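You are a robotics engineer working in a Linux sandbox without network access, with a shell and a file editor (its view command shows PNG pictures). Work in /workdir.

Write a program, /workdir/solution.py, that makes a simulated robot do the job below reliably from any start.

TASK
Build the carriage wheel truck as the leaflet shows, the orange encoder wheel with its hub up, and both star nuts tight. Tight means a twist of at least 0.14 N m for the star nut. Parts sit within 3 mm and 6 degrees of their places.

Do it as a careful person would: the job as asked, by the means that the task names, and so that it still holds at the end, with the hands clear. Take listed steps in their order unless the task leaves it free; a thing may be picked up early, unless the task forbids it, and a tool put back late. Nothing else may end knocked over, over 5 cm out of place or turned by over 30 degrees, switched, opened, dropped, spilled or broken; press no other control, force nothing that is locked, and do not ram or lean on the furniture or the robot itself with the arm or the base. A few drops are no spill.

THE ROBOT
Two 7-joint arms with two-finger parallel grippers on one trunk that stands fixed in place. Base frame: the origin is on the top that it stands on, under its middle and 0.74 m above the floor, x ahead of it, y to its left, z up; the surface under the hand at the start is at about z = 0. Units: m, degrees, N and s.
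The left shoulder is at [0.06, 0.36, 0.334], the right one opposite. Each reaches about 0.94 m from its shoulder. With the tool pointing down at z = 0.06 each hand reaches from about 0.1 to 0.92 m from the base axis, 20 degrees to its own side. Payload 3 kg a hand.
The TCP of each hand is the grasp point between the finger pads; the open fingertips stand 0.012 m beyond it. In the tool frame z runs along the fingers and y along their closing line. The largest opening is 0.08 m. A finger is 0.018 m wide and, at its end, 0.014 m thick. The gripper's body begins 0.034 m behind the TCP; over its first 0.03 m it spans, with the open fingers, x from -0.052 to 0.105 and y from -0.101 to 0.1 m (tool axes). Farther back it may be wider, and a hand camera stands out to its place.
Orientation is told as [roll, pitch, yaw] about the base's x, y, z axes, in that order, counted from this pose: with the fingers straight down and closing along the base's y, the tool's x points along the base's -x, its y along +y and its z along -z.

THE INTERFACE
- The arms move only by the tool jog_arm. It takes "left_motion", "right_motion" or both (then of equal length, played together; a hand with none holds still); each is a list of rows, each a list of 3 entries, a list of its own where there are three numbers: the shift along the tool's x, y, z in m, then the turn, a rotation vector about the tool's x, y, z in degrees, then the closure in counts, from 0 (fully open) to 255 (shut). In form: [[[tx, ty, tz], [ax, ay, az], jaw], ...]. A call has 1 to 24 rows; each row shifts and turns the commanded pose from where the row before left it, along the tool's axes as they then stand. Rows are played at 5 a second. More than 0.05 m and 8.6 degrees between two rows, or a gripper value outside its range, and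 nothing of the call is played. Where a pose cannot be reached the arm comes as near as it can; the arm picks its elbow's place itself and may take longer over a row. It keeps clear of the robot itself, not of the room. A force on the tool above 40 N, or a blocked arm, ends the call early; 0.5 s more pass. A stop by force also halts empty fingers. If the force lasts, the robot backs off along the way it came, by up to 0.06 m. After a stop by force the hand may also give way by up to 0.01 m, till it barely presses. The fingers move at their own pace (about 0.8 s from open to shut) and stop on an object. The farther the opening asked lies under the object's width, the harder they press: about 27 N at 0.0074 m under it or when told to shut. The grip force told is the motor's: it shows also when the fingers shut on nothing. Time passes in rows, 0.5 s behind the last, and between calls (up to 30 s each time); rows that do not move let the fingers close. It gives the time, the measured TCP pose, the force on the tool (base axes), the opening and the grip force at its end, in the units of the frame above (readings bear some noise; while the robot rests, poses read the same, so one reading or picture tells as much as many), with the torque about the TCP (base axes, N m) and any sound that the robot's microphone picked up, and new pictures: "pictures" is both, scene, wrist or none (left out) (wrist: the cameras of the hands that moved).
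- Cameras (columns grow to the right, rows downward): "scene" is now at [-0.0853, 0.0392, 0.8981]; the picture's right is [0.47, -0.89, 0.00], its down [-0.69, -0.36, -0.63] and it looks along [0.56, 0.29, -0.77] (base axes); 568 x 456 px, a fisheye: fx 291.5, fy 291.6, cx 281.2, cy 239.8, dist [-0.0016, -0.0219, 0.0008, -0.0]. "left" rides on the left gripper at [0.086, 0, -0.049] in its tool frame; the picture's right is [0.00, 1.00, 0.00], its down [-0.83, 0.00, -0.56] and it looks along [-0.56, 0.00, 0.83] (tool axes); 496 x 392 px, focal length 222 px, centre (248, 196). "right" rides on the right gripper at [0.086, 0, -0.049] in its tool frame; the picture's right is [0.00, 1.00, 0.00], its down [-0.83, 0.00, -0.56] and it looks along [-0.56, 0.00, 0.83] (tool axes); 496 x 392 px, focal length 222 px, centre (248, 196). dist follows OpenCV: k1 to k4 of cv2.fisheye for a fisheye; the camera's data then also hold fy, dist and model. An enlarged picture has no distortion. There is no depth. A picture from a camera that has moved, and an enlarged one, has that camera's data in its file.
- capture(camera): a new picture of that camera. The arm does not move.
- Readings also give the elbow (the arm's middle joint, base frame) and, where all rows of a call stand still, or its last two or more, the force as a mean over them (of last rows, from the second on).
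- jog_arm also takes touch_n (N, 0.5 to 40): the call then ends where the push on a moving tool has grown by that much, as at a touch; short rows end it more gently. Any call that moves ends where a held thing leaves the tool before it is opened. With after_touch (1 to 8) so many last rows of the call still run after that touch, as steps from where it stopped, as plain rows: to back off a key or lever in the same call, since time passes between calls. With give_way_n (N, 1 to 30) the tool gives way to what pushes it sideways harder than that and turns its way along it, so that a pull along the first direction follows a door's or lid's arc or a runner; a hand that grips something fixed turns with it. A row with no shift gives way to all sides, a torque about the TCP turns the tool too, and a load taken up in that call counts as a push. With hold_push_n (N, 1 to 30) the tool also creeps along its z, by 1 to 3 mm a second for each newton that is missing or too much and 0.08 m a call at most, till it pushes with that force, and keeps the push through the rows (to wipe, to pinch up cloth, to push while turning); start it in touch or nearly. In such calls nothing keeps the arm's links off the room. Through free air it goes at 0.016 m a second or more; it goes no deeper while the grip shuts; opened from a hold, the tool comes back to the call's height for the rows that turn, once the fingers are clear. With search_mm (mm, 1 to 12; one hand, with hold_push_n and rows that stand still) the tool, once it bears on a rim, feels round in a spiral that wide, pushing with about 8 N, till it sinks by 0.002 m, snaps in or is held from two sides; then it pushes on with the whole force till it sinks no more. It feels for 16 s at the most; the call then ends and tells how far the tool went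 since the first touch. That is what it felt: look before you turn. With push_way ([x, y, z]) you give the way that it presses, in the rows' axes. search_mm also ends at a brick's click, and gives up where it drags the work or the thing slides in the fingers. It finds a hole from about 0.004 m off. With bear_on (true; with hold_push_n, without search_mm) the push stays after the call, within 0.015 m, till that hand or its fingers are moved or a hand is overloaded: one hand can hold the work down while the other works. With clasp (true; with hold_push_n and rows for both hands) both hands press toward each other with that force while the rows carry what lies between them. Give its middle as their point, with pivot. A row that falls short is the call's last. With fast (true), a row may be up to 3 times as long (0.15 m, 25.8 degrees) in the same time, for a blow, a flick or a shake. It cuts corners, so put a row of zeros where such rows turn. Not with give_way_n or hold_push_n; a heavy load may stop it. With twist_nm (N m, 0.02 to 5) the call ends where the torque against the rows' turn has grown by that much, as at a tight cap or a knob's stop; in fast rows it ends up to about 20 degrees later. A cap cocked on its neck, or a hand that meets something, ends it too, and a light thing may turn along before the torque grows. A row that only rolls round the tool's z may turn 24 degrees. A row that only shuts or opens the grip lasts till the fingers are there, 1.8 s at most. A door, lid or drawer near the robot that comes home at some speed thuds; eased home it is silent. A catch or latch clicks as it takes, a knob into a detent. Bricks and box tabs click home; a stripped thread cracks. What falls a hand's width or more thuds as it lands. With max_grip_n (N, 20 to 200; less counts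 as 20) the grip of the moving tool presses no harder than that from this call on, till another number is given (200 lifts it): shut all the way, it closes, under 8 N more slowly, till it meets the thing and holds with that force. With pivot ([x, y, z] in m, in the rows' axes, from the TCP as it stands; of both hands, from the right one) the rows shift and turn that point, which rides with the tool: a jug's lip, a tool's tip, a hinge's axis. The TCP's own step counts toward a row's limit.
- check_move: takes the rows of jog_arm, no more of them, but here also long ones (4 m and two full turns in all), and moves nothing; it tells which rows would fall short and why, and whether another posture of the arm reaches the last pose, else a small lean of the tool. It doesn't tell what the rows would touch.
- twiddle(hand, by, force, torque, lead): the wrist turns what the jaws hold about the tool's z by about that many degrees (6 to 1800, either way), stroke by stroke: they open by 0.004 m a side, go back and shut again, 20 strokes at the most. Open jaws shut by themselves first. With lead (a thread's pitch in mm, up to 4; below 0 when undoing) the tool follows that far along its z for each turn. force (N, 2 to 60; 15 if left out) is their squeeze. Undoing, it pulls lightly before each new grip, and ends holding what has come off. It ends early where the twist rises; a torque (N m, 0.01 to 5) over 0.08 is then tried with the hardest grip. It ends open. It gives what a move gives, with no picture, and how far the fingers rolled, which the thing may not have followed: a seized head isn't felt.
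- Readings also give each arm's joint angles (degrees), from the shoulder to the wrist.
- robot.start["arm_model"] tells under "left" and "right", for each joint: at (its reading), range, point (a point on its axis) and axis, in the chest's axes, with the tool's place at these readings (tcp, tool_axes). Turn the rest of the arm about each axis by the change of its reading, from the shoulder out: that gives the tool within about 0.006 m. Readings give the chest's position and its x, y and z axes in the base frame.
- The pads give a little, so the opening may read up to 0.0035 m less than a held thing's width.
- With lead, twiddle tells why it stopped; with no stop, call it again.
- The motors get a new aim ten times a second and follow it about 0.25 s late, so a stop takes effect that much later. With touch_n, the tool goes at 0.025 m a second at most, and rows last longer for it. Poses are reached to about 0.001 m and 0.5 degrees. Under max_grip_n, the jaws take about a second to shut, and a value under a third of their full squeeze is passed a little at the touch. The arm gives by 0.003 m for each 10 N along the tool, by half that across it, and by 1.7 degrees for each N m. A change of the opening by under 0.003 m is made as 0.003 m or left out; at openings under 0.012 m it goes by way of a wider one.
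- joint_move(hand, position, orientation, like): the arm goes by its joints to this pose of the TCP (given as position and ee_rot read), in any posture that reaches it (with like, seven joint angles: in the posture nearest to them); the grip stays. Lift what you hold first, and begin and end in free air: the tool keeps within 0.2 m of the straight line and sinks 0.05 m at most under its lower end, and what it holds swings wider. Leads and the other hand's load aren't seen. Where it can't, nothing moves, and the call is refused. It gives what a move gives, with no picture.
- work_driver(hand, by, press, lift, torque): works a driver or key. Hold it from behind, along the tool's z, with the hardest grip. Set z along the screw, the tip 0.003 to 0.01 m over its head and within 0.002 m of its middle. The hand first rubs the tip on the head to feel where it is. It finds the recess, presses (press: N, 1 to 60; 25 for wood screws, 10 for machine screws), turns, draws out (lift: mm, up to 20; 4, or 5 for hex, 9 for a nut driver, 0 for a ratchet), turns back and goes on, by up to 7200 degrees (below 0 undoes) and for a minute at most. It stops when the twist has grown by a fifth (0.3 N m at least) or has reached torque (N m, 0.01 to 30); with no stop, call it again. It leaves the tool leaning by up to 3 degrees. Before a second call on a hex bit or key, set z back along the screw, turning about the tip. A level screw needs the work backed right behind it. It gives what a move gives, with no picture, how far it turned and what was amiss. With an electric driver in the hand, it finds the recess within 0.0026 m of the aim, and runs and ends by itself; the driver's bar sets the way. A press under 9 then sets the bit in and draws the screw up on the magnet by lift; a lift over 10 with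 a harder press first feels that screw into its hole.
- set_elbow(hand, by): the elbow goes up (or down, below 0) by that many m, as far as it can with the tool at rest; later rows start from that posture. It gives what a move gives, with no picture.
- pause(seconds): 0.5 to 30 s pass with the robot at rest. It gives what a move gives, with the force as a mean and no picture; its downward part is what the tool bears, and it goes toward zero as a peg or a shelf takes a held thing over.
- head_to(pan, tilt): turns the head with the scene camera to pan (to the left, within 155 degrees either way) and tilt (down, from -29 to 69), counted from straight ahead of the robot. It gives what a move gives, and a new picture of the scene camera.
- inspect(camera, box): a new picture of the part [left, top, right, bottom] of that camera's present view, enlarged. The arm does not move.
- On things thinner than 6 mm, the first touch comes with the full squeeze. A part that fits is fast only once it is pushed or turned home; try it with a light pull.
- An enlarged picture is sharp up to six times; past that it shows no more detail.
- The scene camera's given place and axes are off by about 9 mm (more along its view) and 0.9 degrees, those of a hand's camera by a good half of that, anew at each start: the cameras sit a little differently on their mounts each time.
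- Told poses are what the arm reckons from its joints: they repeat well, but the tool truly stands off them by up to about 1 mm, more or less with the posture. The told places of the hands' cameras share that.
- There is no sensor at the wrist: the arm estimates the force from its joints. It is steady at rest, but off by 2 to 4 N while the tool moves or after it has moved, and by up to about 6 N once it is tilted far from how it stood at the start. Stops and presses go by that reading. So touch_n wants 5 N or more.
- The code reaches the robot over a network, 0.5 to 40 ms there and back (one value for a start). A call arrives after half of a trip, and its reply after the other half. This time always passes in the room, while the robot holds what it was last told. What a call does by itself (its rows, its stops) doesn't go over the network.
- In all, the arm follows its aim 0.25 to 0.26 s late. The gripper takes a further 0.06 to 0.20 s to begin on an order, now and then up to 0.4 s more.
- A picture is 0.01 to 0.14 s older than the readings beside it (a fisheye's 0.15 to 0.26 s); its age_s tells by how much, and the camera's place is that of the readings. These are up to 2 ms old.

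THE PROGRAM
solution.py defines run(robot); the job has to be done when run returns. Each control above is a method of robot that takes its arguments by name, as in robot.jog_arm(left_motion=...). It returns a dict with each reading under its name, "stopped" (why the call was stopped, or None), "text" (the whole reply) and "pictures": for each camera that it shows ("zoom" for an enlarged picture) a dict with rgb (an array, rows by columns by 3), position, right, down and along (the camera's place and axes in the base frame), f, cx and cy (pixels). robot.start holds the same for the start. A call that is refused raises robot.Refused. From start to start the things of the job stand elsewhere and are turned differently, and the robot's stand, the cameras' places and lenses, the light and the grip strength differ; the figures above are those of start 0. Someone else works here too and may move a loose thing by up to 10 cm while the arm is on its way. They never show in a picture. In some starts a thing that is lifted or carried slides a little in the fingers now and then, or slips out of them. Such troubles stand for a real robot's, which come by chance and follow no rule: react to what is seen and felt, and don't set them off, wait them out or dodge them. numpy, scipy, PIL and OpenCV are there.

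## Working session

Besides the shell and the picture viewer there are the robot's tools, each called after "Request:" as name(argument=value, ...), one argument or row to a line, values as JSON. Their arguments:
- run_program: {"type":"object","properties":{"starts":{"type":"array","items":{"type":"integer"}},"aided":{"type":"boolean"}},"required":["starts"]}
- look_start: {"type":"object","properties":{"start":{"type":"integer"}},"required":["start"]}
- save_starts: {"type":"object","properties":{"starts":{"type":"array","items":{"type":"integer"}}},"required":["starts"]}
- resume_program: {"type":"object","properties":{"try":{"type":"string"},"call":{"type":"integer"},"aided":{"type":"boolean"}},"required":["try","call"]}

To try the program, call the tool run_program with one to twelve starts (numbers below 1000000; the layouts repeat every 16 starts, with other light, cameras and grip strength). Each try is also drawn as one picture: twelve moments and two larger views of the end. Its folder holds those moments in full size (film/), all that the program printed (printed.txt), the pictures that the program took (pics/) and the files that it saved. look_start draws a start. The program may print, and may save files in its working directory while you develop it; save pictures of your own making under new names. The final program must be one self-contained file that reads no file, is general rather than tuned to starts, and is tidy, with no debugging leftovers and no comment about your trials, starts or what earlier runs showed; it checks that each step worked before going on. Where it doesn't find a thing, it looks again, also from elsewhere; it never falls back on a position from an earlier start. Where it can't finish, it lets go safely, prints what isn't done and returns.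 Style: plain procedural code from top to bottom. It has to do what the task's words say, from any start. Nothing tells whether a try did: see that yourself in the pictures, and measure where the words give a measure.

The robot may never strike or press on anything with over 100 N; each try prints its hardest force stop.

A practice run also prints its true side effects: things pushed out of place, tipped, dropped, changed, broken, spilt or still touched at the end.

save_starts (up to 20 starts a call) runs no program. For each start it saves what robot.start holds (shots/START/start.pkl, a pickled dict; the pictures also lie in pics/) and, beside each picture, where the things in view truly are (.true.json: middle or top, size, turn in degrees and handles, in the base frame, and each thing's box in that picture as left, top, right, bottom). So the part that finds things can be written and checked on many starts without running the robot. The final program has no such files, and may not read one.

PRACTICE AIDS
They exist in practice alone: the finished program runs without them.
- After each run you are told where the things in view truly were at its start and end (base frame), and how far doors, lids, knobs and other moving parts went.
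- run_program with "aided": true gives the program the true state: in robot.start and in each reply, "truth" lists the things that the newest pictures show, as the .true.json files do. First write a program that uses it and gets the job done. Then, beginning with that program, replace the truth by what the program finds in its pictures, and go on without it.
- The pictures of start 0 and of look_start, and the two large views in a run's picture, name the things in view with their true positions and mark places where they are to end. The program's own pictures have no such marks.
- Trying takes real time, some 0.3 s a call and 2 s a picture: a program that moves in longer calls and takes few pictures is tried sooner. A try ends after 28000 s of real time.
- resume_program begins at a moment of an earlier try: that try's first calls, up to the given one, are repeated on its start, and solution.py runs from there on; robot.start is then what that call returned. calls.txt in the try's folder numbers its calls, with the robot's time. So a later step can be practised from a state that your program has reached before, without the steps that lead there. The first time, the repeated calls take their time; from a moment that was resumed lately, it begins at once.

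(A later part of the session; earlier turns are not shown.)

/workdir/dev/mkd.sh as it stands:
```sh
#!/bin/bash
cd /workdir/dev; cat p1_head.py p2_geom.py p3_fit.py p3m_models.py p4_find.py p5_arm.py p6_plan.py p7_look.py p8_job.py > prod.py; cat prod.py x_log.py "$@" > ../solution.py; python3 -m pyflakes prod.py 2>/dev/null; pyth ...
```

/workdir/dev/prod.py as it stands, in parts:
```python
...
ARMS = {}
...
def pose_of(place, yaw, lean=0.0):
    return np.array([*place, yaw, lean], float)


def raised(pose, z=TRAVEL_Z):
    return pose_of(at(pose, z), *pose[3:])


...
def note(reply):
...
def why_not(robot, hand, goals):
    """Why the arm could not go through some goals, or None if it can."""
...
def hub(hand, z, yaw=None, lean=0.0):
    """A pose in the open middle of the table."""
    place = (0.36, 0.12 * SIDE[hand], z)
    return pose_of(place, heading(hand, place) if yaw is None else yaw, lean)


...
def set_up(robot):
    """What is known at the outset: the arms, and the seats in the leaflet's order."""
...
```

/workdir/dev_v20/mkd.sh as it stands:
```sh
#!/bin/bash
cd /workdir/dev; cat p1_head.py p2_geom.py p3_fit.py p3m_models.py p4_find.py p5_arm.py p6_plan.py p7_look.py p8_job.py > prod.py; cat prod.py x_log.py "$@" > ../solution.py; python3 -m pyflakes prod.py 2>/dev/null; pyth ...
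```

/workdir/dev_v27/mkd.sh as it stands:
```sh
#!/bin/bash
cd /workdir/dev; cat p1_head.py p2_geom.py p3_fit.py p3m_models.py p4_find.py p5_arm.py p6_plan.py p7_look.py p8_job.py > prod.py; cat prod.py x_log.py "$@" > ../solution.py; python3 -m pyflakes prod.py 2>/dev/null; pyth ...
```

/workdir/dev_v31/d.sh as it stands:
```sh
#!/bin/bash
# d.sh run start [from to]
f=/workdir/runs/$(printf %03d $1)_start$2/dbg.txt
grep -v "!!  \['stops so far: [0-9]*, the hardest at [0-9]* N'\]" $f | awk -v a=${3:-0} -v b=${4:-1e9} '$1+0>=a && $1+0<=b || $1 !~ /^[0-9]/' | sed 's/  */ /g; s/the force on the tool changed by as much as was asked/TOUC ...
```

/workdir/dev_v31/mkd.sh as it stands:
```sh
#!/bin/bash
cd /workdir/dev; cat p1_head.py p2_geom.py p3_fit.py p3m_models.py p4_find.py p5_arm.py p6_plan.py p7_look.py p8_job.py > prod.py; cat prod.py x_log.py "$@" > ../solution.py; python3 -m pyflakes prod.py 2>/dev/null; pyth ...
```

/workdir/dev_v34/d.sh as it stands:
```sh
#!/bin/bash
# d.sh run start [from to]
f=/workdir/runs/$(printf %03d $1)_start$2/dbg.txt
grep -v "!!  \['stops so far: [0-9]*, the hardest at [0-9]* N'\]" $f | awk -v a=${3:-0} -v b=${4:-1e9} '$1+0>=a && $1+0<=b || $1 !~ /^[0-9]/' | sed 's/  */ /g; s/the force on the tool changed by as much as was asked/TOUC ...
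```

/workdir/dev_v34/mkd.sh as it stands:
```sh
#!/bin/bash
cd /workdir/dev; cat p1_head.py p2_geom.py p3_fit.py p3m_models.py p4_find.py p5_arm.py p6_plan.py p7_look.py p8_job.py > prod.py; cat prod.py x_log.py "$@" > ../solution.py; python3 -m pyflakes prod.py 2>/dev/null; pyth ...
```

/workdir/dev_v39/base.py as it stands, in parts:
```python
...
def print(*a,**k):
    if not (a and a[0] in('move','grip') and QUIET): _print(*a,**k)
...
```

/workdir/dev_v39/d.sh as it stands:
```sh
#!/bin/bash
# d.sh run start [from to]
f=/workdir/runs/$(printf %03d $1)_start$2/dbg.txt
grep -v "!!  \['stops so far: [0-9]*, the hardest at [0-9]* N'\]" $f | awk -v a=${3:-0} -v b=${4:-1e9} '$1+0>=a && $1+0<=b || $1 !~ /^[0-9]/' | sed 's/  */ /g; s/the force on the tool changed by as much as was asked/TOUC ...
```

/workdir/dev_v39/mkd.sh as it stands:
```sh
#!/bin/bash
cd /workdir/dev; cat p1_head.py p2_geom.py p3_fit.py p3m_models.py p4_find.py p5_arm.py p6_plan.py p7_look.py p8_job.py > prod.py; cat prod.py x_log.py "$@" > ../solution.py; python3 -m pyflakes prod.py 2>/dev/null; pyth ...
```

```bash
cd /workdir; cp dev_v39/prod.py solution.py; r=$(ls -d runs/*_start101 | tail -1); echo $r; cat $r/printed.txt | cut -c1-300; cd dev; W=180 ./d.sh 45 101 | head -60
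```

```text
runs/045_start101
1077 The truck is built and both star nuts are tight.
1121 TEST grip 35.3 twist [0.15 0.05 0.2 ] nut turned -0.1
1158 TEST grip 34.5 twist [0.57] nut turned -0.1
real 888 cpu 42 pics 87 checks 32 calls 566 elbow 0.47
 401.0 #0 !! ['row 4 (right hand): TOUCH'] [('[331.6 699.6 421.8 y44.8 l-0.1]', 0.0613, [0.2, -1.7, -0.9]), ('[397.7 10.1 22.0 y13.1 l-0.1]', 0.0602, [-1.2, -1.3, 3.1])]
 411.9 #6 survey
 412.9 #13 stock -1 nut(426,-198)2.9 nut(288,244)2.7 bar(388,4)2.4
 412.9 #13 look_about
 424.2 #19 calibrated right [-6.2 4.06 0.23] [-0.29 0.01 0.33] v2 sh 
 426.7 #21 goto right [277.6 -60.6 135.0 y0.5 l0.0] of 55 checks 1 elbows [[-4, 40, 64], [-8, -21, 59]]
 427.7 #23 plate right [238.49 -49.99 0.53] 90.95 v3 sh 0.62 0.56
 427.7 #23 fill ('bar', 0)
 427.7 #23 pick ('bar', 0)
 427.7 #23 look_about
 427.7 #23 slide_bar ('bar', '') ('bar', 0)
 434.8 #26 goto right [404.3 -26.0 14.0 y13.0 l0.0] of 140 checks 2 elbows [[-4, 40, 64], [2, -13, 56]]
 435.9 #28 stock 4 nut(438,-169)1.2 bar(396,9)3.6
 435.9 #29 part True bar [397.07 9.91 -0.05] 103.2 v5 sh 1.00
 448.7 #37 slid to [378.66 89.83 0. ] 103.1
 448.7 #37 look_about
 452.8 #40 goto right [378.7 89.8 14.0 y103.1 l0.0] of 2 checks 4 elbows [[-4, 40, 64], [6, -14, 57]]
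 453.8 #42 stock 6 nut(311,238)2.6 bar(380,81)4.6
 453.8 #43 part True bar [380.97 82.94 -0.12] 103.0 v7 sh 1.00
 457.4 #47 part True bar [381.01 82.91 -0.31] 103.1 v8 sh 0.97
 457.4 #47 aim [ 0.09 -0.41 0.81]
 461.8 #51 held True [-0.59 0.03 13.92] lean -0.2 skew 0.14 w 0.0259 v9 sh 0.93
 463.6 #54 put_on right ('bar', 0)
 463.6 #54 thread_on right ('bar', 0)
 465.4 #56 goto right [238.5 -50.6 69.4 y90.8 l-0.2] of 1 checks 6 elbows [[-4, 40, 64], [1, -27, 64]]
 466.4 #58 held True [-0.5 0. 13.92] lean -0.1 skew 0.16 w 0.0259 v10 sh 0.85
 468.4 #61 held True [-0.54 -0.03 13.99] lean -0.1 skew 0.17 w 0.0259 v11 sh 0.90
 468.4 #62 stays True [-0. -0.57 0.04] v12 sh 0.26
 475.3 #70 aim [ 0.04 -0.14 -0.52]
 476.8 #71 lowered [238.1 -50.6 83.3 y90.7 l-0.1] to 82.8
 477.8 #73 held True [-0.56 0.01 14.01] lean -0.1 skew 0.13 w 0.0259 v13 sh 0.93
 479.2 #74 lowered [238.1 -50.3 69.3 y90.7 l-0.1] to 69.4
 479.2 #74 let_go right
 484.3 #79 goto right [285.3 -53.3 135.0 y0.9 l0.0] of 58 checks 8 elbows [[-4, 40, 64], [-4, -23, 62]]
 485.4 #81 plate right [238.59 -50.39 0.53] 90.85 v14 sh 0.66 0.66
 485.4 #82 seat bar -0.07 v15 sh 0.77
 485.4 #82 fill ('nut', -1)
 485.4 #82 pick ('nut', -1)
 485.4 #82 look_about
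 489.6 #85 goto right [433.7 -191.0 17.0 y24.3 l0.0] of 34 checks 9 elbows [[-4, 40, 64], [11, -24, 64]]
 490.6 #87 stock 16 nut(436,-190)2.8
 490.6 #88 part True nut [ 438.61 -191.05 -0.15] 21.8 v17 sh 0.92
 494.1 #92 part True nut [ 438.6 -190.73 -0.36] 21.7 v18 sh 0.91
 497.6 #96 aim [ 0.3 -0.37 0.56]
 502.4 #100 held True [ 0.04 -0.06 16.06] lean -0.3 skew -2.11 w 0.0308 v19 sh 0.83
 504.4 #103 put_on right ('nut', -1)
 504.4 #103 thread_on right ('nut', -1)
 507.0 #105 goto right [239.7 -130.4 81.6 y96.9 l-0.3] of 21 checks 11 elbows [[-4, 40, 64], [-3, -30, 64]]
 508.0 #107 held True [ 0.31 -0.06 15.95] lean -0.4 skew -2.34 w 0.0308 v20 sh 0.86
 509.8 #110 held True [ 0.4 -0.03 15.9 ] lean -0.5 skew -2.13 w 0.0308 v21 sh 0.86
 509.8 #111 stays True [-0.48 -0.08 0.43] v22 sh 0.42
 523.6 #127 aim [-0.45 -0.08 0.37]
 525.4 #128 !! ['row 5 (right hand): TOUCH'] [('[239.1 -129.7 86.0 y96.9 l-0.4]', 0.0308, [-2.8, -1.9, 1.9])]
 525.4 #128 lowered [239.1 -129.7 86.0 y96.9 l-0.4] to 85.6
 526.4 #130 held True [ 0.53 0.03 15.93] lean -0.7 skew -1.53 w 0.0308 v23 sh 0.83
 526.4 #130 let_go right
 528.6 #133 tighten ('nut', -1)
 533.5 #136 goto right [285.4 -53.8 135.0 y0.9 l0.0] of 58 checks 13 elbows [[-4, 40, 64], [-5, -22, 61]]
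 534.5 #138 plate right [238.31 -50.49 0.33] 90.60 v24 sh 0.58 0.57
 534.5 #139 seat nut 7.94 v25 sh 0.88
```

```bash
cd /workdir/dev; mkdir -p ../dev_v40; cp p*.py ../dev_v40/; ./mkd.sh
```

```text
1870 prod.py
```

Request:
run_program(
  starts=[105,108,111,112,114,117,118,119,121,124,128,130],
)

```text
start 105: the program ran to its end; ended at 1131 s after 960 calls; force stops 0; side effects: none; picture: runs/046_start105/film.png
truly, at the start (base frame, m): truck plate middle [0.293, -0.056, 0.038], turned -87.0 degrees; grooved wheel middle [0.4, -0.189, 0.009], turned 63.0 degrees; grooved wheel middle [0.279, -0.496, 0.009], turned 156.0 degrees; encoder wheel middle [0.322, -0.231, 0.013], turned -11.0 degrees; keeper bar middle [0.423, -0.036, 0.005], turned -81.0 degrees; star nut middle [0.331, 0.298, 0.008], turned 11.0 degrees; star nut middle [0.297, -0.325, 0.008], turned 99.0 degrees; leaflet middle [0.614, -0.065, 0.133], turned -75.0 degrees
truly, at the end (base frame, m): truck plate middle [0.292, -0.056, 0.038], turned -88.0 degrees; grooved wheel middle [0.295, -0.136, 0.033], turned 125.0 degrees; grooved wheel middle [0.288, 0.023, 0.033], turned -115.0 degrees; keeper bar middle [0.291, -0.056, 0.057], turned -88.0 degrees; star nut middle [0.295, -0.136, 0.071], turned 0.0 degrees; star nut middle [0.289, 0.024, 0.071], turned 113.0 degrees; eyelet bar middle [0.42, 0.85, 0.014], turned -96.0 degrees
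139 Trouble: the wheel is no longer there.
1130 The truck is built and both star nuts are tight.
real 1250 cpu 65 pics 162 checks 87 calls 960 elbow 0.42

start 108: the program ran to its end; ended at 1002 s after 873 calls; force stops 0; side effects: none; picture: runs/046_start108/film.png
truly, at the start (base frame, m): truck plate middle [0.339, 0.179, 0.038], turned -90.0 degrees; grooved wheel middle [0.321, -0.02, 0.009], turned -20.0 degrees; grooved wheel middle [0.373, -0.174, 0.009], turned 130.0 degrees; encoder wheel middle [0.265, -0.296, 0.013], turned 74.0 degrees; keeper bar middle [0.464, 0.173, 0.005], turned -94.0 degrees; star nut middle [0.382, 0.38, 0.008], turned -13.0 degrees; star nut middle [0.194, -0.137, 0.008], turned 176.0 degrees; leaflet middle [0.645, 0.145, 0.133], turned -92.0 degrees
truly, at the end (base frame, m): truck plate middle [0.337, 0.179, 0.038], turned -90.0 degrees; grooved wheel middle [0.336, 0.099, 0.033], turned -24.0 degrees; grooved wheel middle [0.338, 0.259, 0.033], turned 170.0 degrees; keeper bar middle [0.336, 0.179, 0.057], turned -90.0 degrees; star nut middle [0.337, 0.099, 0.071], turned -45.0 degrees; star nut middle [0.338, 0.259, 0.071], turned -172.0 degrees
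1002 The truck is built and both star nuts are tight.
real 1060 cpu 56 pics 149 checks 63 calls 873 elbow 0.44

start 111: the program ran to its end; ended at 1198 s after 1023 calls; force stops 0; side effects: none; picture: runs/046_start111/film.png
truly, at the start (base frame, m): truck plate middle [0.295, 0.163, 0.038], turned -86.0 degrees; grooved wheel middle [0.128, 0.076, 0.009], turned 109.0 degrees; grooved wheel middle [0.421, -0.241, 0.009], turned -76.0 degrees; encoder wheel middle [0.283, -0.084, 0.013], turned 116.0 degrees; keeper bar middle [0.403, 0.089, 0.005], turned -104.0 degrees; star nut middle [0.395, 0.345, 0.008], turned -48.0 degrees; star nut middle [0.124, -0.094, 0.008], turned 54.0 degrees; leaflet middle [0.609, 0.081, 0.133], turned -94.0 degrees
truly, at the end (base frame, m): truck plate middle [0.295, 0.164, 0.038], turned -86.0 degrees; grooved wheel middle [0.289, 0.243, 0.033], turned -15.0 degrees; grooved wheel middle [0.3, 0.083, 0.033], turned -31.0 degrees; keeper bar middle [0.294, 0.163, 0.057], turned -86.0 degrees; star nut middle [0.3, 0.084, 0.071], turned -124.0 degrees; star nut middle [0.29, 0.243, 0.071], turned 49.0 degrees
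48 Trouble: the spacer has slipped out of the fingers.
287 Trouble: the wheel has slipped out of the fingers.
1198 The truck is built and both star nuts are tight.
real 1267 cpu 82 pics 178 checks 80 calls 1023 elbow 0.34

start 112: the program ran to its end; ended at 975 s after 838 calls; force stops 0; side effects: none; picture: runs/046_start112/film.png
truly, at the start (base frame, m): truck plate middle [0.318, 0.087, 0.038], turned -88.0 degrees; grooved wheel middle [0.435, 0.226, 0.009], turned 141.0 degrees; brass spacer middle [0.42, -0.176, 0.005], turned 131.0 degrees; brass spacer middle [0.501, -0.175, 0.005], turned -76.0 degrees; grooved wheel middle [0.3, -0.136, 0.009], turned -40.0 degrees; encoder wheel middle [0.282, -0.368, 0.013], turned 124.0 degrees; keeper bar middle [0.446, -0.015, 0.005], turned 113.0 degrees; star nut middle [0.193, 0.124, 0.008], turned 74.0 degrees; star nut middle [0.139, 0.008, 0.008], turned -166.0 degrees; leaflet middle [0.619, 0.202, 0.133], turned -89.0 degrees
truly, at the end (base frame, m): truck plate middle [0.316, 0.087, 0.038], turned -88.0 degrees; brass spacer middle [0.314, 0.166, 0.047], turned 168.0 degrees; grooved wheel middle [0.319, 0.007, 0.033], turned 78.0 degrees; brass spacer middle [0.319, 0.007, 0.047], turned -82.0 degrees; grooved wheel middle [0.314, 0.167, 0.033], turned -27.0 degrees; encoder wheel middle [0.316, 0.086, 0.039], turned -147.0 degrees; keeper bar middle [0.316, 0.087, 0.057], turned 92.0 degrees; star nut middle [0.314, 0.167, 0.071], turned 139.0 degrees; star nut middle [0.319, 0.007, 0.071], turned 126.0 degrees
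975 The truck is built and both star nuts are tight.
real 1034 cpu 54 pics 151 checks 69 calls 838 elbow 0.43

start 114: the program ran to its end; ended at 1153 s after 966 calls; force stops 0; side effects: none; picture: runs/046_start114/film.png
truly, at the start (base frame, m): truck plate middle [0.281, 0.006, 0.038], turned -91.0 degrees; grooved wheel middle [0.188, 0.142, 0.009], turned 169.0 degrees; grooved wheel middle [0.115, 0.038, 0.009], turned 149.0 degrees; encoder wheel middle [0.49, -0.345, 0.013], turned -157.0 degrees; keeper bar middle [0.373, -0.078, 0.005], turned 97.0 degrees; star nut middle [0.148, 0.209, 0.008], turned -163.0 degrees; star nut middle [0.264, -0.334, 0.008], turned -170.0 degrees; leaflet middle [0.626, 0.059, 0.133], turned -87.0 degrees
truly, at the end (base frame, m): truck plate middle [0.281, 0.005, 0.038], turned -92.0 degrees; grooved wheel middle [0.279, -0.074, 0.033], turned 148.0 degrees; grooved wheel middle [0.282, 0.086, 0.033], turned 119.0 degrees; keeper bar middle [0.281, 0.006, 0.057], turned 88.0 degrees; star nut middle [0.279, -0.075, 0.071], turned -56.0 degrees; star nut middle [0.283, 0.085, 0.071], turned -69.0 degrees
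254 Trouble: the spacer has slipped out of the fingers.
814 Trouble: the nut is no longer there.
1153 The truck is built and both star nuts are tight.
real 1192 cpu 67 pics 173 checks 108 calls 966 elbow 0.37

start 117: the program ran to its end; ended at 1021 s after 848 calls; force stops 0; side effects: none; picture: runs/046_start117/film.png
truly, at the start (base frame, m): truck plate middle [0.239, -0.049, 0.038], turned 91.0 degrees; brass spacer middle [0.315, -0.141, 0.005], turned 28.0 degrees; grooved wheel middle [0.497, 0.137, 0.009], turned -36.0 degrees; brass spacer middle [0.381, -0.211, 0.005], turned 86.0 degrees; brass spacer middle [0.348, -0.082, 0.005], turned -162.0 degrees; grooved wheel middle [0.281, -0.25, 0.009], turned 2.0 degrees; encoder wheel middle [0.409, -0.309, 0.013], turned -125.0 degrees; keeper bar middle [0.404, -0.019, 0.005], turned -89.0 degrees; star nut middle [0.3, 0.252, 0.008], turned -88.0 degrees; star nut middle [0.44, -0.191, 0.008], turned -120.0 degrees; leaflet middle [0.615, -0.153, 0.133], turned -79.0 degrees
truly, at the end (base frame, m): truck plate middle [0.238, -0.05, 0.038], turned 90.0 degrees; brass spacer middle [0.236, 0.03, 0.019], turned -62.0 degrees; grooved wheel middle [0.238, -0.13, 0.033], turned -63.0 degrees; brass spacer middle [0.238, -0.13, 0.047], turned -120.0 degrees; grooved wheel middle [0.237, 0.031, 0.033], turned 27.0 degrees; encoder wheel middle [0.237, -0.05, 0.039], turned -69.0 degrees; keeper bar middle [0.237, -0.051, 0.057], turned -90.0 degrees; star nut middle [0.237, 0.03, 0.071], turned -90.0 degrees; star nut middle [0.238, -0.13, 0.071], turned -48.0 degrees; eyelet bar middle [0.42, 0.85, 0.014], turned -96.0 degrees
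1021 The truck is built and both star nuts are tight.
real 1060 cpu 54 pics 152 checks 65 calls 848 elbow 0.44

start 118: the program ran to its end; ended at 1025 s after 871 calls; force stops 0; side effects: none; picture: runs/046_start118/film.png
truly, at the start (base frame, m): truck plate middle [0.3, -0.072, 0.038], turned -90.0 degrees; brass spacer middle [0.449, -0.157, 0.005], turned -98.0 degrees; grooved wheel middle [0.288, 0.132, 0.009], turned -64.0 degrees; brass spacer middle [0.491, -0.171, 0.005], turned -114.0 degrees; brass spacer middle [0.399, -0.106, 0.005], turned 52.0 degrees; grooved wheel middle [0.188, -0.126, 0.009], turned -113.0 degrees; encoder wheel middle [0.289, -0.32, 0.013], turned -85.0 degrees; keeper bar middle [0.463, 0.165, 0.005], turned 101.0 degrees; star nut middle [0.204, 0.198, 0.008], turned 128.0 degrees; star nut middle [0.324, -0.399, 0.008], turned 58.0 degrees; leaflet middle [0.649, -0.022, 0.133], turned -85.0 degrees
truly, at the end (base frame, m): truck plate middle [0.299, -0.072, 0.038], turned -90.0 degrees; grooved wheel middle [0.299, -0.152, 0.033], turned -84.0 degrees; brass spacer middle [0.298, -0.153, 0.047], turned 107.0 degrees; grooved wheel middle [0.3, 0.008, 0.033], turned -169.0 degrees; encoder wheel middle [0.299, -0.073, 0.039], turned -30.0 degrees; keeper bar middle [0.299, -0.072, 0.057], turned 89.0 degrees; star nut middle [0.3, 0.008, 0.071], turned 110.0 degrees; star nut middle [0.299, -0.152, 0.071], turned 122.0 degrees; eyelet bar middle [0.42, 0.85, 0.014], turned -96.0 degrees
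133 Trouble: the wheel is no longer there.
1025 The truck is built and both star nuts are tight.
real 1084 cpu 59 pics 158 checks 70 calls 871 elbow 0.43

start 119: the program ran to its end; ended at 1105 s after 947 calls; force stops 0; side effects: none; picture: runs/046_start119/film.png
truly, at the start (base frame, m): truck plate middle [0.267, 0.057, 0.038], turned -88.0 degrees; grooved wheel middle [0.405, 0.44, 0.009], turned 46.0 degrees; grooved wheel middle [0.169, -0.041, 0.009], turned -80.0 degrees; encoder wheel middle [0.305, -0.339, 0.013], turned 39.0 degrees; keeper bar middle [0.374, 0.037, 0.005], turned 73.0 degrees; star nut middle [0.406, 0.19, 0.008], turned -80.0 degrees; star nut middle [0.445, -0.21, 0.008], turned 177.0 degrees; leaflet middle [0.568, 0.163, 0.133], turned -95.0 degrees
truly, at the end (base frame, m): truck plate middle [0.266, 0.057, 0.038], turned -88.0 degrees; grooved wheel middle [0.269, -0.023, 0.033], turned -29.0 degrees; grooved wheel middle [0.262, 0.137, 0.033], turned -127.0 degrees; keeper bar middle [0.265, 0.057, 0.057], turned 92.0 degrees; star nut middle [0.263, 0.137, 0.071], turned -163.0 degrees; star nut middle [0.269, -0.023, 0.071], turned 169.0 degrees
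87 Trouble: the arm fell short.
103 Trouble: the spacer is no longer there.
1105 The truck is built and both star nuts are tight.
real 1156 cpu 71 pics 165 checks 92 calls 947 elbow 0.41

start 121: the program ran to its end; ended at 1101 s after 925 calls; force stops 0; side effects: none; picture: runs/046_start121/film.png
truly, at the start (base frame, m): truck plate middle [0.293, -0.056, 0.038], turned -87.0 degrees; grooved wheel middle [0.4, -0.189, 0.009], turned 63.0 degrees; brass spacer middle [0.358, -0.303, 0.005], turned -142.0 degrees; grooved wheel middle [0.279, -0.496, 0.009], turned 156.0 degrees; encoder wheel middle [0.322, -0.231, 0.013], turned -11.0 degrees; keeper bar middle [0.423, -0.035, 0.005], turned -81.0 degrees; star nut middle [0.331, 0.298, 0.008], turned 11.0 degrees; star nut middle [0.298, -0.325, 0.008], turned 99.0 degrees; leaflet middle [0.614, -0.065, 0.133], turned -75.0 degrees
truly, at the end (base frame, m): truck plate middle [0.292, -0.057, 0.038], turned -89.0 degrees; grooved wheel middle [0.293, -0.137, 0.033], turned 109.0 degrees; grooved wheel middle [0.29, 0.023, 0.033], turned -128.0 degrees; keeper bar middle [0.291, -0.056, 0.057], turned -89.0 degrees; star nut middle [0.293, -0.137, 0.071], turned -28.0 degrees; star nut middle [0.29, 0.023, 0.071], turned 113.0 degrees; eyelet bar middle [0.42, 0.85, 0.014], turned -96.0 degrees
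1101 The truck is built and both star nuts are tight.
real 1164 cpu 63 pics 158 checks 71 calls 925 elbow 0.41

start 124: the program ran to its end; ended at 1140 s after 968 calls; force stops 0; side effects: none; picture: runs/046_start124/film.png
truly, at the start (base frame, m): truck plate middle [0.339, 0.179, 0.038], turned -90.0 degrees; grooved wheel middle [0.321, -0.02, 0.009], turned -20.0 degrees; grooved wheel middle [0.373, -0.174, 0.009], turned 130.0 degrees; encoder wheel middle [0.265, -0.296, 0.013], turned 74.0 degrees; keeper bar middle [0.464, 0.173, 0.005], turned -94.0 degrees; star nut middle [0.382, 0.38, 0.008], turned -13.0 degrees; star nut middle [0.194, -0.137, 0.008], turned 176.0 degrees; leaflet middle [0.645, 0.145, 0.133], turned -92.0 degrees
truly, at the end (base frame, m): truck plate middle [0.336, 0.178, 0.038], turned -90.0 degrees; grooved wheel middle [0.336, 0.259, 0.033], turned -13.0 degrees; grooved wheel middle [0.337, 0.099, 0.033], turned 158.0 degrees; keeper bar middle [0.336, 0.178, 0.057], turned -90.0 degrees; star nut middle [0.336, 0.098, 0.071], turned -46.0 degrees; star nut middle [0.336, 0.258, 0.071], turned -171.0 degrees
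48 Trouble: the spacer has slipped out of the fingers.
363 Trouble: the spacer is no longer there.
1140 The truck is built and both star nuts are tight.
real 1182 cpu 76 pics 176 checks 109 calls 968 elbow 0.43

start 128: the program ran to its end; ended at 1024 s after 21217 calls; force stops 0; side effects: none; picture: runs/046_start128/film.png
truly, at the start (base frame, m): truck plate middle [0.318, 0.087, 0.038], turned -88.0 degrees; grooved wheel middle [0.435, 0.226, 0.009], turned 141.0 degrees; grooved wheel middle [0.3, -0.136, 0.009], turned -40.0 degrees; encoder wheel middle [0.282, -0.368, 0.013], turned 124.0 degrees; keeper bar middle [0.446, -0.015, 0.005], turned 113.0 degrees; star nut middle [0.193, 0.124, 0.008], turned 74.0 degrees; star nut middle [0.139, 0.008, 0.008], turned -166.0 degrees; leaflet middle [0.619, 0.202, 0.133], turned -89.0 degrees
truly, at the end (base frame, m): truck plate middle [0.318, 0.087, 0.038], turned -88.0 degrees; brass spacer middle [0.307, 0.464, 0.005], turned -159.0 degrees; grooved wheel middle [0.32, 0.007, 0.033], turned 78.0 degrees; encoder wheel middle [0.282, -0.368, 0.013], turned 124.0 degrees; keeper bar middle [0.446, -0.015, 0.005], turned 113.0 degrees; star nut middle [0.193, 0.124, 0.008], turned 74.0 degrees; star nut middle [0.139, 0.008, 0.008], turned -166.0 degrees; leaflet middle [0.619, 0.202, 0.133], turned -89.0 degrees
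268 Trouble: the stud is out of reach with this grip.
271 Trouble: there is no free spot.
296 Trouble: there is no free spot.
320 Trouble: there is no free spot.
345 Trouble: there is no free spot.
370 Trouble: there is no free spot.
395 Trouble: there is no free spot.
420 Trouble: there is no free spot.
444 Trouble: there is no free spot.
469 Trouble: there is no free spot.
494 Trouble: there is no free spot.
518 Trouble: there is no free spot.
542 Trouble: there is no free spot.
566 Trouble: there is no free spot.
590 Trouble: there is no free spot.
613 Trouble: there is no free spot.
636 Trouble: there is no free spot.
660 Trouble: there is no free spot.
683 Trouble: there is no free spot.
707 Trouble: there is no free spot.
730 Trouble: there is no free spot.
754 Trouble: there is no free spot.
778 Trouble: there is no free spot.
801 Trouble: there is no free spot.
825 Trouble: there is no free spot.
848 Trouble: there is no free spot.
872 Trouble: there is no free spot.
895 Trouble: there is no free spot.
919 Trouble: there is no free spot.
942 Trouble: there is no free spot.
966 Trouble: there is no free spot.
990 Trouble: there is no free spot.
1024 Not done: spacer, encoder, bar, nut, nut.
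real 8558 cpu 547 pics 61 checks 20923 calls 21217 elbow 0.42

start 130: the program ran to its end; ended at 1081 s after 937 calls; force stops 0; side effects: none; picture: runs/046_start130/film.png
truly, at the start (base frame, m): truck plate middle [0.281, 0.006, 0.038], turned -91.0 degrees; grooved wheel middle [0.188, 0.142, 0.009], turned 169.0 degrees; brass spacer middle [0.46, 0.106, 0.005], turned -50.0 degrees; grooved wheel middle [0.115, 0.038, 0.009], turned 149.0 degrees; encoder wheel middle [0.491, -0.345, 0.013], turned -157.0 degrees; keeper bar middle [0.373, -0.078, 0.005], turned 97.0 degrees; star nut middle [0.148, 0.209, 0.008], turned -163.0 degrees; star nut middle [0.264, -0.334, 0.008], turned -170.0 degrees; leaflet middle [0.626, 0.059, 0.133], turned -87.0 degrees
truly, at the end (base frame, m): truck plate middle [0.28, 0.005, 0.038], turned -91.0 degrees; grooved wheel middle [0.279, -0.075, 0.033], turned 132.0 degrees; grooved wheel middle [0.281, 0.085, 0.033], turned 119.0 degrees; keeper bar middle [0.28, 0.006, 0.057], turned 89.0 degrees; star nut middle [0.278, -0.075, 0.071], turned 169.0 degrees; star nut middle [0.281, 0.085, 0.071], turned -72.0 degrees
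1081 The truck is built and both star nuts are tight.
real 1149 cpu 61 pics 156 checks 97 calls 937 elbow 0.34
```

```bash
cd /workdir; cp dev_v39/prod.py solution.py; cd dev; W=260 ./d.sh 46 128 235 300 | head -80; W=260 ./d.sh 46 128 985 1100 | tail -20; sed -n 1,400p ../runs/046_start128/calls.txt | awk '$2>250' | head -60
```

```text
 241.5 #258 aim [-0.22 -0.01 0.25]
 243.0 #259 !! ['row 5 (left hand): TOUCH'] [('[320.1 6.6 88.6 y-84.1 l0.1]', 0.0171, [0.8, -0.7, 1.1])]
 244.2 #260 lowered [320.1 7.0 84.0 y-84.1 l0.1] to 83.6
 245.2 #262 held True [-0.01 0.13 13.79] lean -0.0 skew 0.00 w 0.0171 v54 sh 0.98
 247.1 #263 lowered [320.2 7.1 59.1 y-84.1 l0.1] to 59.4
 247.1 #263 let_go left
 252.1 #268 goto left [370.2 86.7 135.0 y1.9 l0.0] of 56 checks 26 elbows [[14, 33, 65], [-3, -38, 65]]
 253.1 #270 plate left [317.41 86.7 0.91] 91.91 v55 sh 0.80 0.80
 253.1 #271 seat spacer -0.59 v56 sh 0.73
 253.1 #271 fill ('spacer', 1)
 253.1 #271 pick ('spacer', 1)
 253.1 #271 look_about
 258.3 #274 goto left [308.8 463.7 14.0 y-0.0 l0.0] of 68 checks 27 elbows [[10, 10, 53], [-3, -38, 65]]
 259.3 #276 stock 57 spa(305,465)3.2
 259.3 #277 part True spacer [306. 464.84 -0.23] 0.0 v58 sh 0.99
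 262.4 #281 part True spacer [305.65 464.83 0.19] 0.0 v59 sh 0.94
 262.4 #281 aim [0.35 0.17 0.21]
 266.7 #285 held True [-0.39 0.12 13.5 ] lean -0.0 skew -0.00 w 0.0171 v60 sh 0.98
 268.4 #288 put_on left ('spacer', 1)
 268.4 #288 thread_on left ('spacer', 1)
 268.4 #351 goto left None of 21 checks 91 elbows [[9, 11, 54], [-3, -38, 65]]
 268.4 #351 >>> Trouble: the stud is out of reach with this grip.
 268.4 #351 recover
 271.2 #352 put_down left
 271.2 #397 goto left None of 15 checks 136 elbows [[9, 11, 54], [-3, -38, 65]]
 271.2 #436 goto left None of 13 checks 175 elbows [[9, 11, 54], [-3, -38, 65]]
 271.2 #499 goto left None of 21 checks 238 elbows [[9, 11, 54], [-3, -38, 65]]
 271.2 #538 goto left None of 13 checks 277 elbows [[9, 11, 54], [-3, -38, 65]]
 271.2 #583 goto left None of 15 checks 322 elbows [[9, 11, 54], [-3, -38, 65]]
 271.2 #646 goto left None of 21 checks 385 elbows [[9, 11, 54], [-3, -38, 65]]
 271.2 #709 goto left None of 21 checks 448 elbows [[9, 11, 54], [-3, -38, 65]]
 271.2 #772 goto left None of 21 checks 511 elbows [[9, 11, 54], [-3, -38, 65]]
 271.2 #835 goto left None of 21 checks 574 elbows [[9, 11, 54], [-3, -38, 65]]
 271.2 #898 goto left None of 21 checks 637 elbows [[9, 11, 54], [-3, -38, 65]]
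 271.2 #961 goto left None of 21 checks 700 elbows [[9, 11, 54], [-3, -38, 65]]
 271.2 #1024 goto left None of 21 checks 763 elbows [[9, 11, 54], [-3, -38, 65]]
 271.2 #1024 >>> Trouble: there is no free spot.
 271.2 #1024 recover
 295.6 #1025 put_down left
 295.6 #1070 goto left None of 15 checks 808 elbows [[9, 11, 54], [-3, -38, 65]]
 295.6 #1109 goto left None of 13 checks 847 elbows [[9, 11, 54], [-3, -38, 65]]
 295.6 #1172 goto left None of 21 checks 910 elbows [[9, 11, 54], [-3, -38, 65]]
 295.6 #1211 goto left None of 13 checks 949 elbows [[9, 11, 54], [-3, -38, 65]]
 295.6 #1256 goto left None of 15 checks 994 elbows [[9, 11, 54], [-3, -38, 65]]
 295.6 #1319 goto left None of 21 checks 1057 elbows [[9, 11, 54], [-3, -38, 65]]
 295.6 #1382 goto left None of 21 checks 1120 elbows [[9, 11, 54], [-3, -38, 65]]
 295.6 #1445 goto left None of 21 checks 1183 elbows [[9, 11, 54], [-3, -38, 65]]
 295.6 #1508 goto left None of 21 checks 1246 elbows [[9, 11, 54], [-3, -38, 65]]
 295.6 #1571 goto left None of 21 checks 1309 elbows [[9, 11, 54], [-3, -38, 65]]
 295.6 #1634 goto left None of 21 checks 1372 elbows [[9, 11, 54], [-3, -38, 65]]
 295.6 #1697 goto left None of 21 checks 1435 elbows [[9, 11, 54], [-3, -38, 65]]
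 295.6 #1697 >>> Trouble: there is no free spot.
 295.6 #1697 recover
 990.1 #20542 put_down left
 990.1 #20587 goto left None of 15 checks 20296 elbows [[9, 11, 54], [-3, -38, 65]]
 990.1 #20626 goto left None of 13 checks 20335 elbows [[9, 11, 54], [-3, -38, 65]]
 990.1 #20689 goto left None of 21 checks 20398 elbows [[9, 11, 54], [-3, -38, 65]]
 990.1 #20728 goto left None of 13 checks 20437 elbows [[9, 11, 54], [-3, -38, 65]]
 990.1 #20773 goto left None of 15 checks 20482 elbows [[9, 11, 54], [-3, -38, 65]]
 990.1 #20836 goto left None of 21 checks 20545 elbows [[9, 11, 54], [-3, -38, 65]]
 990.1 #20899 goto left None of 21 checks 20608 elbows [[9, 11, 54], [-3, -38, 65]]
 990.1 #20962 goto left None of 21 checks 20671 elbows [[9, 11, 54], [-3, -38, 65]]
 990.1 #21025 goto left None of 21 checks 20734 elbows [[9, 11, 54], [-3, -38, 65]]
 990.1 #21088 goto left None of 21 checks 20797 elbows [[9, 11, 54], [-3, -38, 65]]
 990.1 #21151 goto left None of 21 checks 20860 elbows [[9, 11, 54], [-3, -38, 65]]
 990.1 #21214 goto left None of 21 checks 20923 elbows [[9, 11, 54], [-3, -38, 65]]
 990.1 #21214 >>> Trouble: there is no free spot.
1017.8 #21215 lowered [305.7 464.2 14.1 y0.0 l0.1] to 15.0
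1023.8 #21217 >>> Not done: spacer, encoder, bar, nut, nut.
268 252.1 s jog_arm
269 253.1 s pause
270 253.1 s inspect
271 253.2 s inspect
272 254.9 s jog_arm
273 254.9 s check_move
274 258.3 s jog_arm
275 259.3 s pause
276 259.3 s capture
277 259.6 s inspect
278 260.6 s jog_arm
279 261.4 s jog_arm
280 262.4 s pause
281 262.4 s inspect
282 264.7 s jog_arm
283 265.6 s jog_arm
284 266.7 s pause
285 266.7 s inspect
286 266.7 s check_move
287 267.4 s jog_arm
288 268.4 s jog_arm
289 268.4 s check_move
290 268.5 s check_move
291 268.5 s check_move
292 268.5 s check_move
293 268.6 s check_move
294 268.6 s check_move
295 268.6 s check_move
296 268.6 s check_move
297 268.6 s check_move
298 268.7 s check_move
299 268.7 s check_move
300 268.7 s check_move
301 268.8 s check_move
302 268.8 s check_move
303 268.8 s check_move
304 268.8 s check_move
305 268.9 s check_move
306 268.9 s check_move
307 268.9 s check_move
308 268.9 s check_move
309 269.0 s check_move
310 269.0 s check_move
311 269.0 s check_move
312 269.1 s check_move
313 269.1 s check_move
314 269.1 s check_move
315 269.1 s check_move
316 269.2 s check_move
317 269.2 s check_move
318 269.2 s check_move
319 269.3 s check_move
320 269.3 s check_move
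321 269.3 s check_move
322 269.4 s check_move
323 269.4 s check_move
324 269.4 s check_move
325 269.4 s check_move
326 269.4 s check_move
327 269.5 s check_move
```

View /workdir/runs/046_start128/film.png

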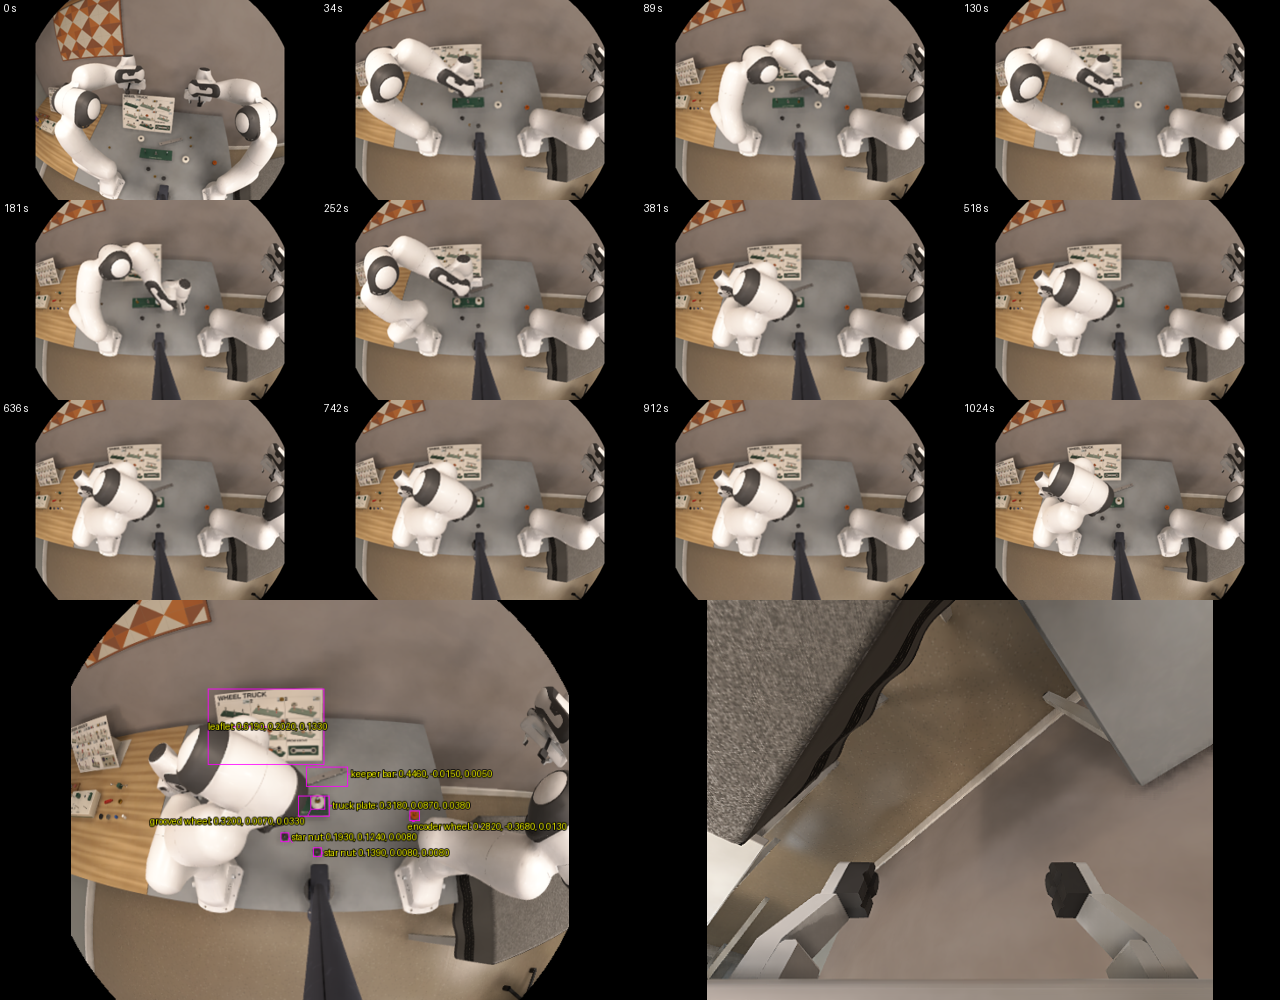

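```bash
cd /workdir/dev; cat > x_stuck.py <<'E'


def run(robot):
    r = robot.start
    r["pictures"] = dict(left=None, right=None)
    set_up(robot)
    hand = "left"; arm = ARMS[hand]; arm["jaw"] = 255
    print(r["left_joint angles"], r["left_elbow"], arm["pose"])
    print([j["range"] for j in r["arm_model"]["left"]["joints"]] if "arm_model" in r and "joints" in r["arm_model"]["left"] else r.get("arm_model"))
    def test(tag):
        for name, goals in dict(hub=[hub(hand, 0.12)], hubhigh=[hub(hand, 0.3)], up=[raised(arm["pose"], 0.3)], up_hub=[raised(arm["pose"], 0.3), hub(hand, 0.3)],
                            out=[arm["pose"] + pose_of((0.08, 0, 0), 0)], stud=[pose_of((0.315, 0.167, 0.12), -60)],
                            side=[arm["pose"] + pose_of((0, -0.05, 0), 0)], side2=[arm["pose"] + pose_of((0, -0.15, 0), 0)]).items():
            print(tag, name, (why_not(robot, hand, goals) or "ok")[:600].replace("\n", " | "))
    test("a")
    for i in range(3):
        try:
            r = note(robot.set_elbow(hand=hand, by=0.15))
            print("elbow", r["left_joint angles"], r["left_elbow"], arm["pose"], r["stopped"], r["text"][:200].replace("\n", " | "))
        except robot.Refused as e:
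            print("refused", e)
        if i != 1: test("b%d" % i)
E
cat prod.py x_stuck.py > ../solution.py
```

```text
(no output)
```

Request:
resume_program(
  try="046_start128",
  call=288,
)

```text
start 128: the program ran to its end; ended at 271 s after 27 calls; force stops 0; side effects: wt high0 is still touched; picture: runs/047_start128/film.png
truly, at the start (base frame, m): truck plate middle [0.318, 0.087, 0.038], turned -88.0 degrees; grooved wheel middle [0.435, 0.226, 0.009], turned 141.0 degrees; grooved wheel middle [0.3, -0.136, 0.009], turned -40.0 degrees; encoder wheel middle [0.282, -0.368, 0.013], turned 124.0 degrees; keeper bar middle [0.446, -0.015, 0.005], turned 113.0 degrees; star nut middle [0.193, 0.124, 0.008], turned 74.0 degrees; star nut middle [0.139, 0.008, 0.008], turned -166.0 degrees; leaflet middle [0.619, 0.202, 0.133], turned -89.0 degrees
truly, at the end (base frame, m): truck plate middle [0.318, 0.087, 0.038], turned -88.0 degrees; grooved wheel middle [0.32, 0.007, 0.033], turned 78.0 degrees; encoder wheel middle [0.282, -0.368, 0.013], turned 124.0 degrees; keeper bar middle [0.446, -0.015, 0.005], turned 113.0 degrees; star nut middle [0.193, 0.124, 0.008], turned 74.0 degrees; star nut middle [0.139, 0.008, 0.008], turned -166.0 degrees; leaflet middle [0.619, 0.202, 0.133], turned -89.0 degrees
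 the arm would meet the robot's body; short by 0.26 m and 29.0 degrees; another posture of the arm reaches the last pose)
b0 out ok
b0 stud left hand would fall short: row 1, 2 (row 1: joint 4 at its end (1 is at the shoulder); short by 0.12 m and 25.0 degrees; another posture of the arm reaches the last pose)
b0 side left hand would fall short: row 1 (row 1: joint 4 at its end (1 is at the shoulder); short by 0.021 m and 0.0 degrees; another posture of the arm reaches the last pose)
b0 side2 left hand would fall short: row 1 (row 1: joint 4 at its end (1 is at the shoulder); short by 0.122 m and 0.0 degrees; another posture of the arm reaches the last pose)
elbow [-76.7, -46.5, 77.9, 173.6, 72.0, 48.1, -68.2] [0.0891, 0.1302, 0.564] [ 3.05800000e-01  4.64700000e-01  1.19800000e-01 -1.74533014e-04
  1.00000152e-01] None time_s: 270.3 | left_position: [0.3058, 0.4647, 0.1198] | left_ee_rot: [0.1, 0.1, 0.0] | left_force: [0.6, -0.8, 1.5] | left_moment: [-0.08, -0.04, -0.05] | left_width: 0.0171 | left_finger_force: 26.0 | left_joint
elbow [-76.7, -46.5, 77.9, 173.6, 72.0, 48.1, -68.2] [0.0891, 0.1302, 0.564] [ 3.05800000e-01  4.64600000e-01  1.19800000e-01 -1.74533014e-04
  1.00000152e-01] None time_s: 271.1 | left_position: [0.3058, 0.4646, 0.1198] | left_ee_rot: [0.1, 0.1, 0.0] | left_force: [0.6, -0.8, 1.4] | left_moment: [-0.1, -0.07, -0.03] | left_width: 0.0171 | left_finger_force: 25.8 | left_joint 
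b2 hub left hand would fall short: row 1 (row 1: the arm would meet the robot's body; short by 0.304 m and 34.0 degrees; another posture of the arm reaches the last pose)
b2 hubhigh left hand would fall short: row 1 (row 1: the arm would meet the robot's body; short by 0.348 m and 34.0 degrees; another posture of the arm reaches the last pose)
b2 up ok
b2 up_hub left hand would fall short: row 2 (row 2: the arm would meet the robot's body; short by 0.26 m and 29.0 degrees; another posture of the arm reaches the last pose)
b2 out ok
b2 stud left hand would fall short: row 1, 2 (row 1: joint 4 at its end (1 is at the shoulder); short by 0.12 m and 25.0 degrees; another posture of the arm reaches the last pose)
b2 side left hand would fall short: row 1 (row 1: joint 4 at its end (1 is at the shoulder); short by 0.021 m and 0.0 degrees; another posture of the arm reaches the last pose)
b2 side2 left hand would fall short: row 1 (row 1: joint 4 at its end (1 is at the shoulder); short by 0.122 m and 0.0 degrees; another posture of the arm reaches the last pose)
```

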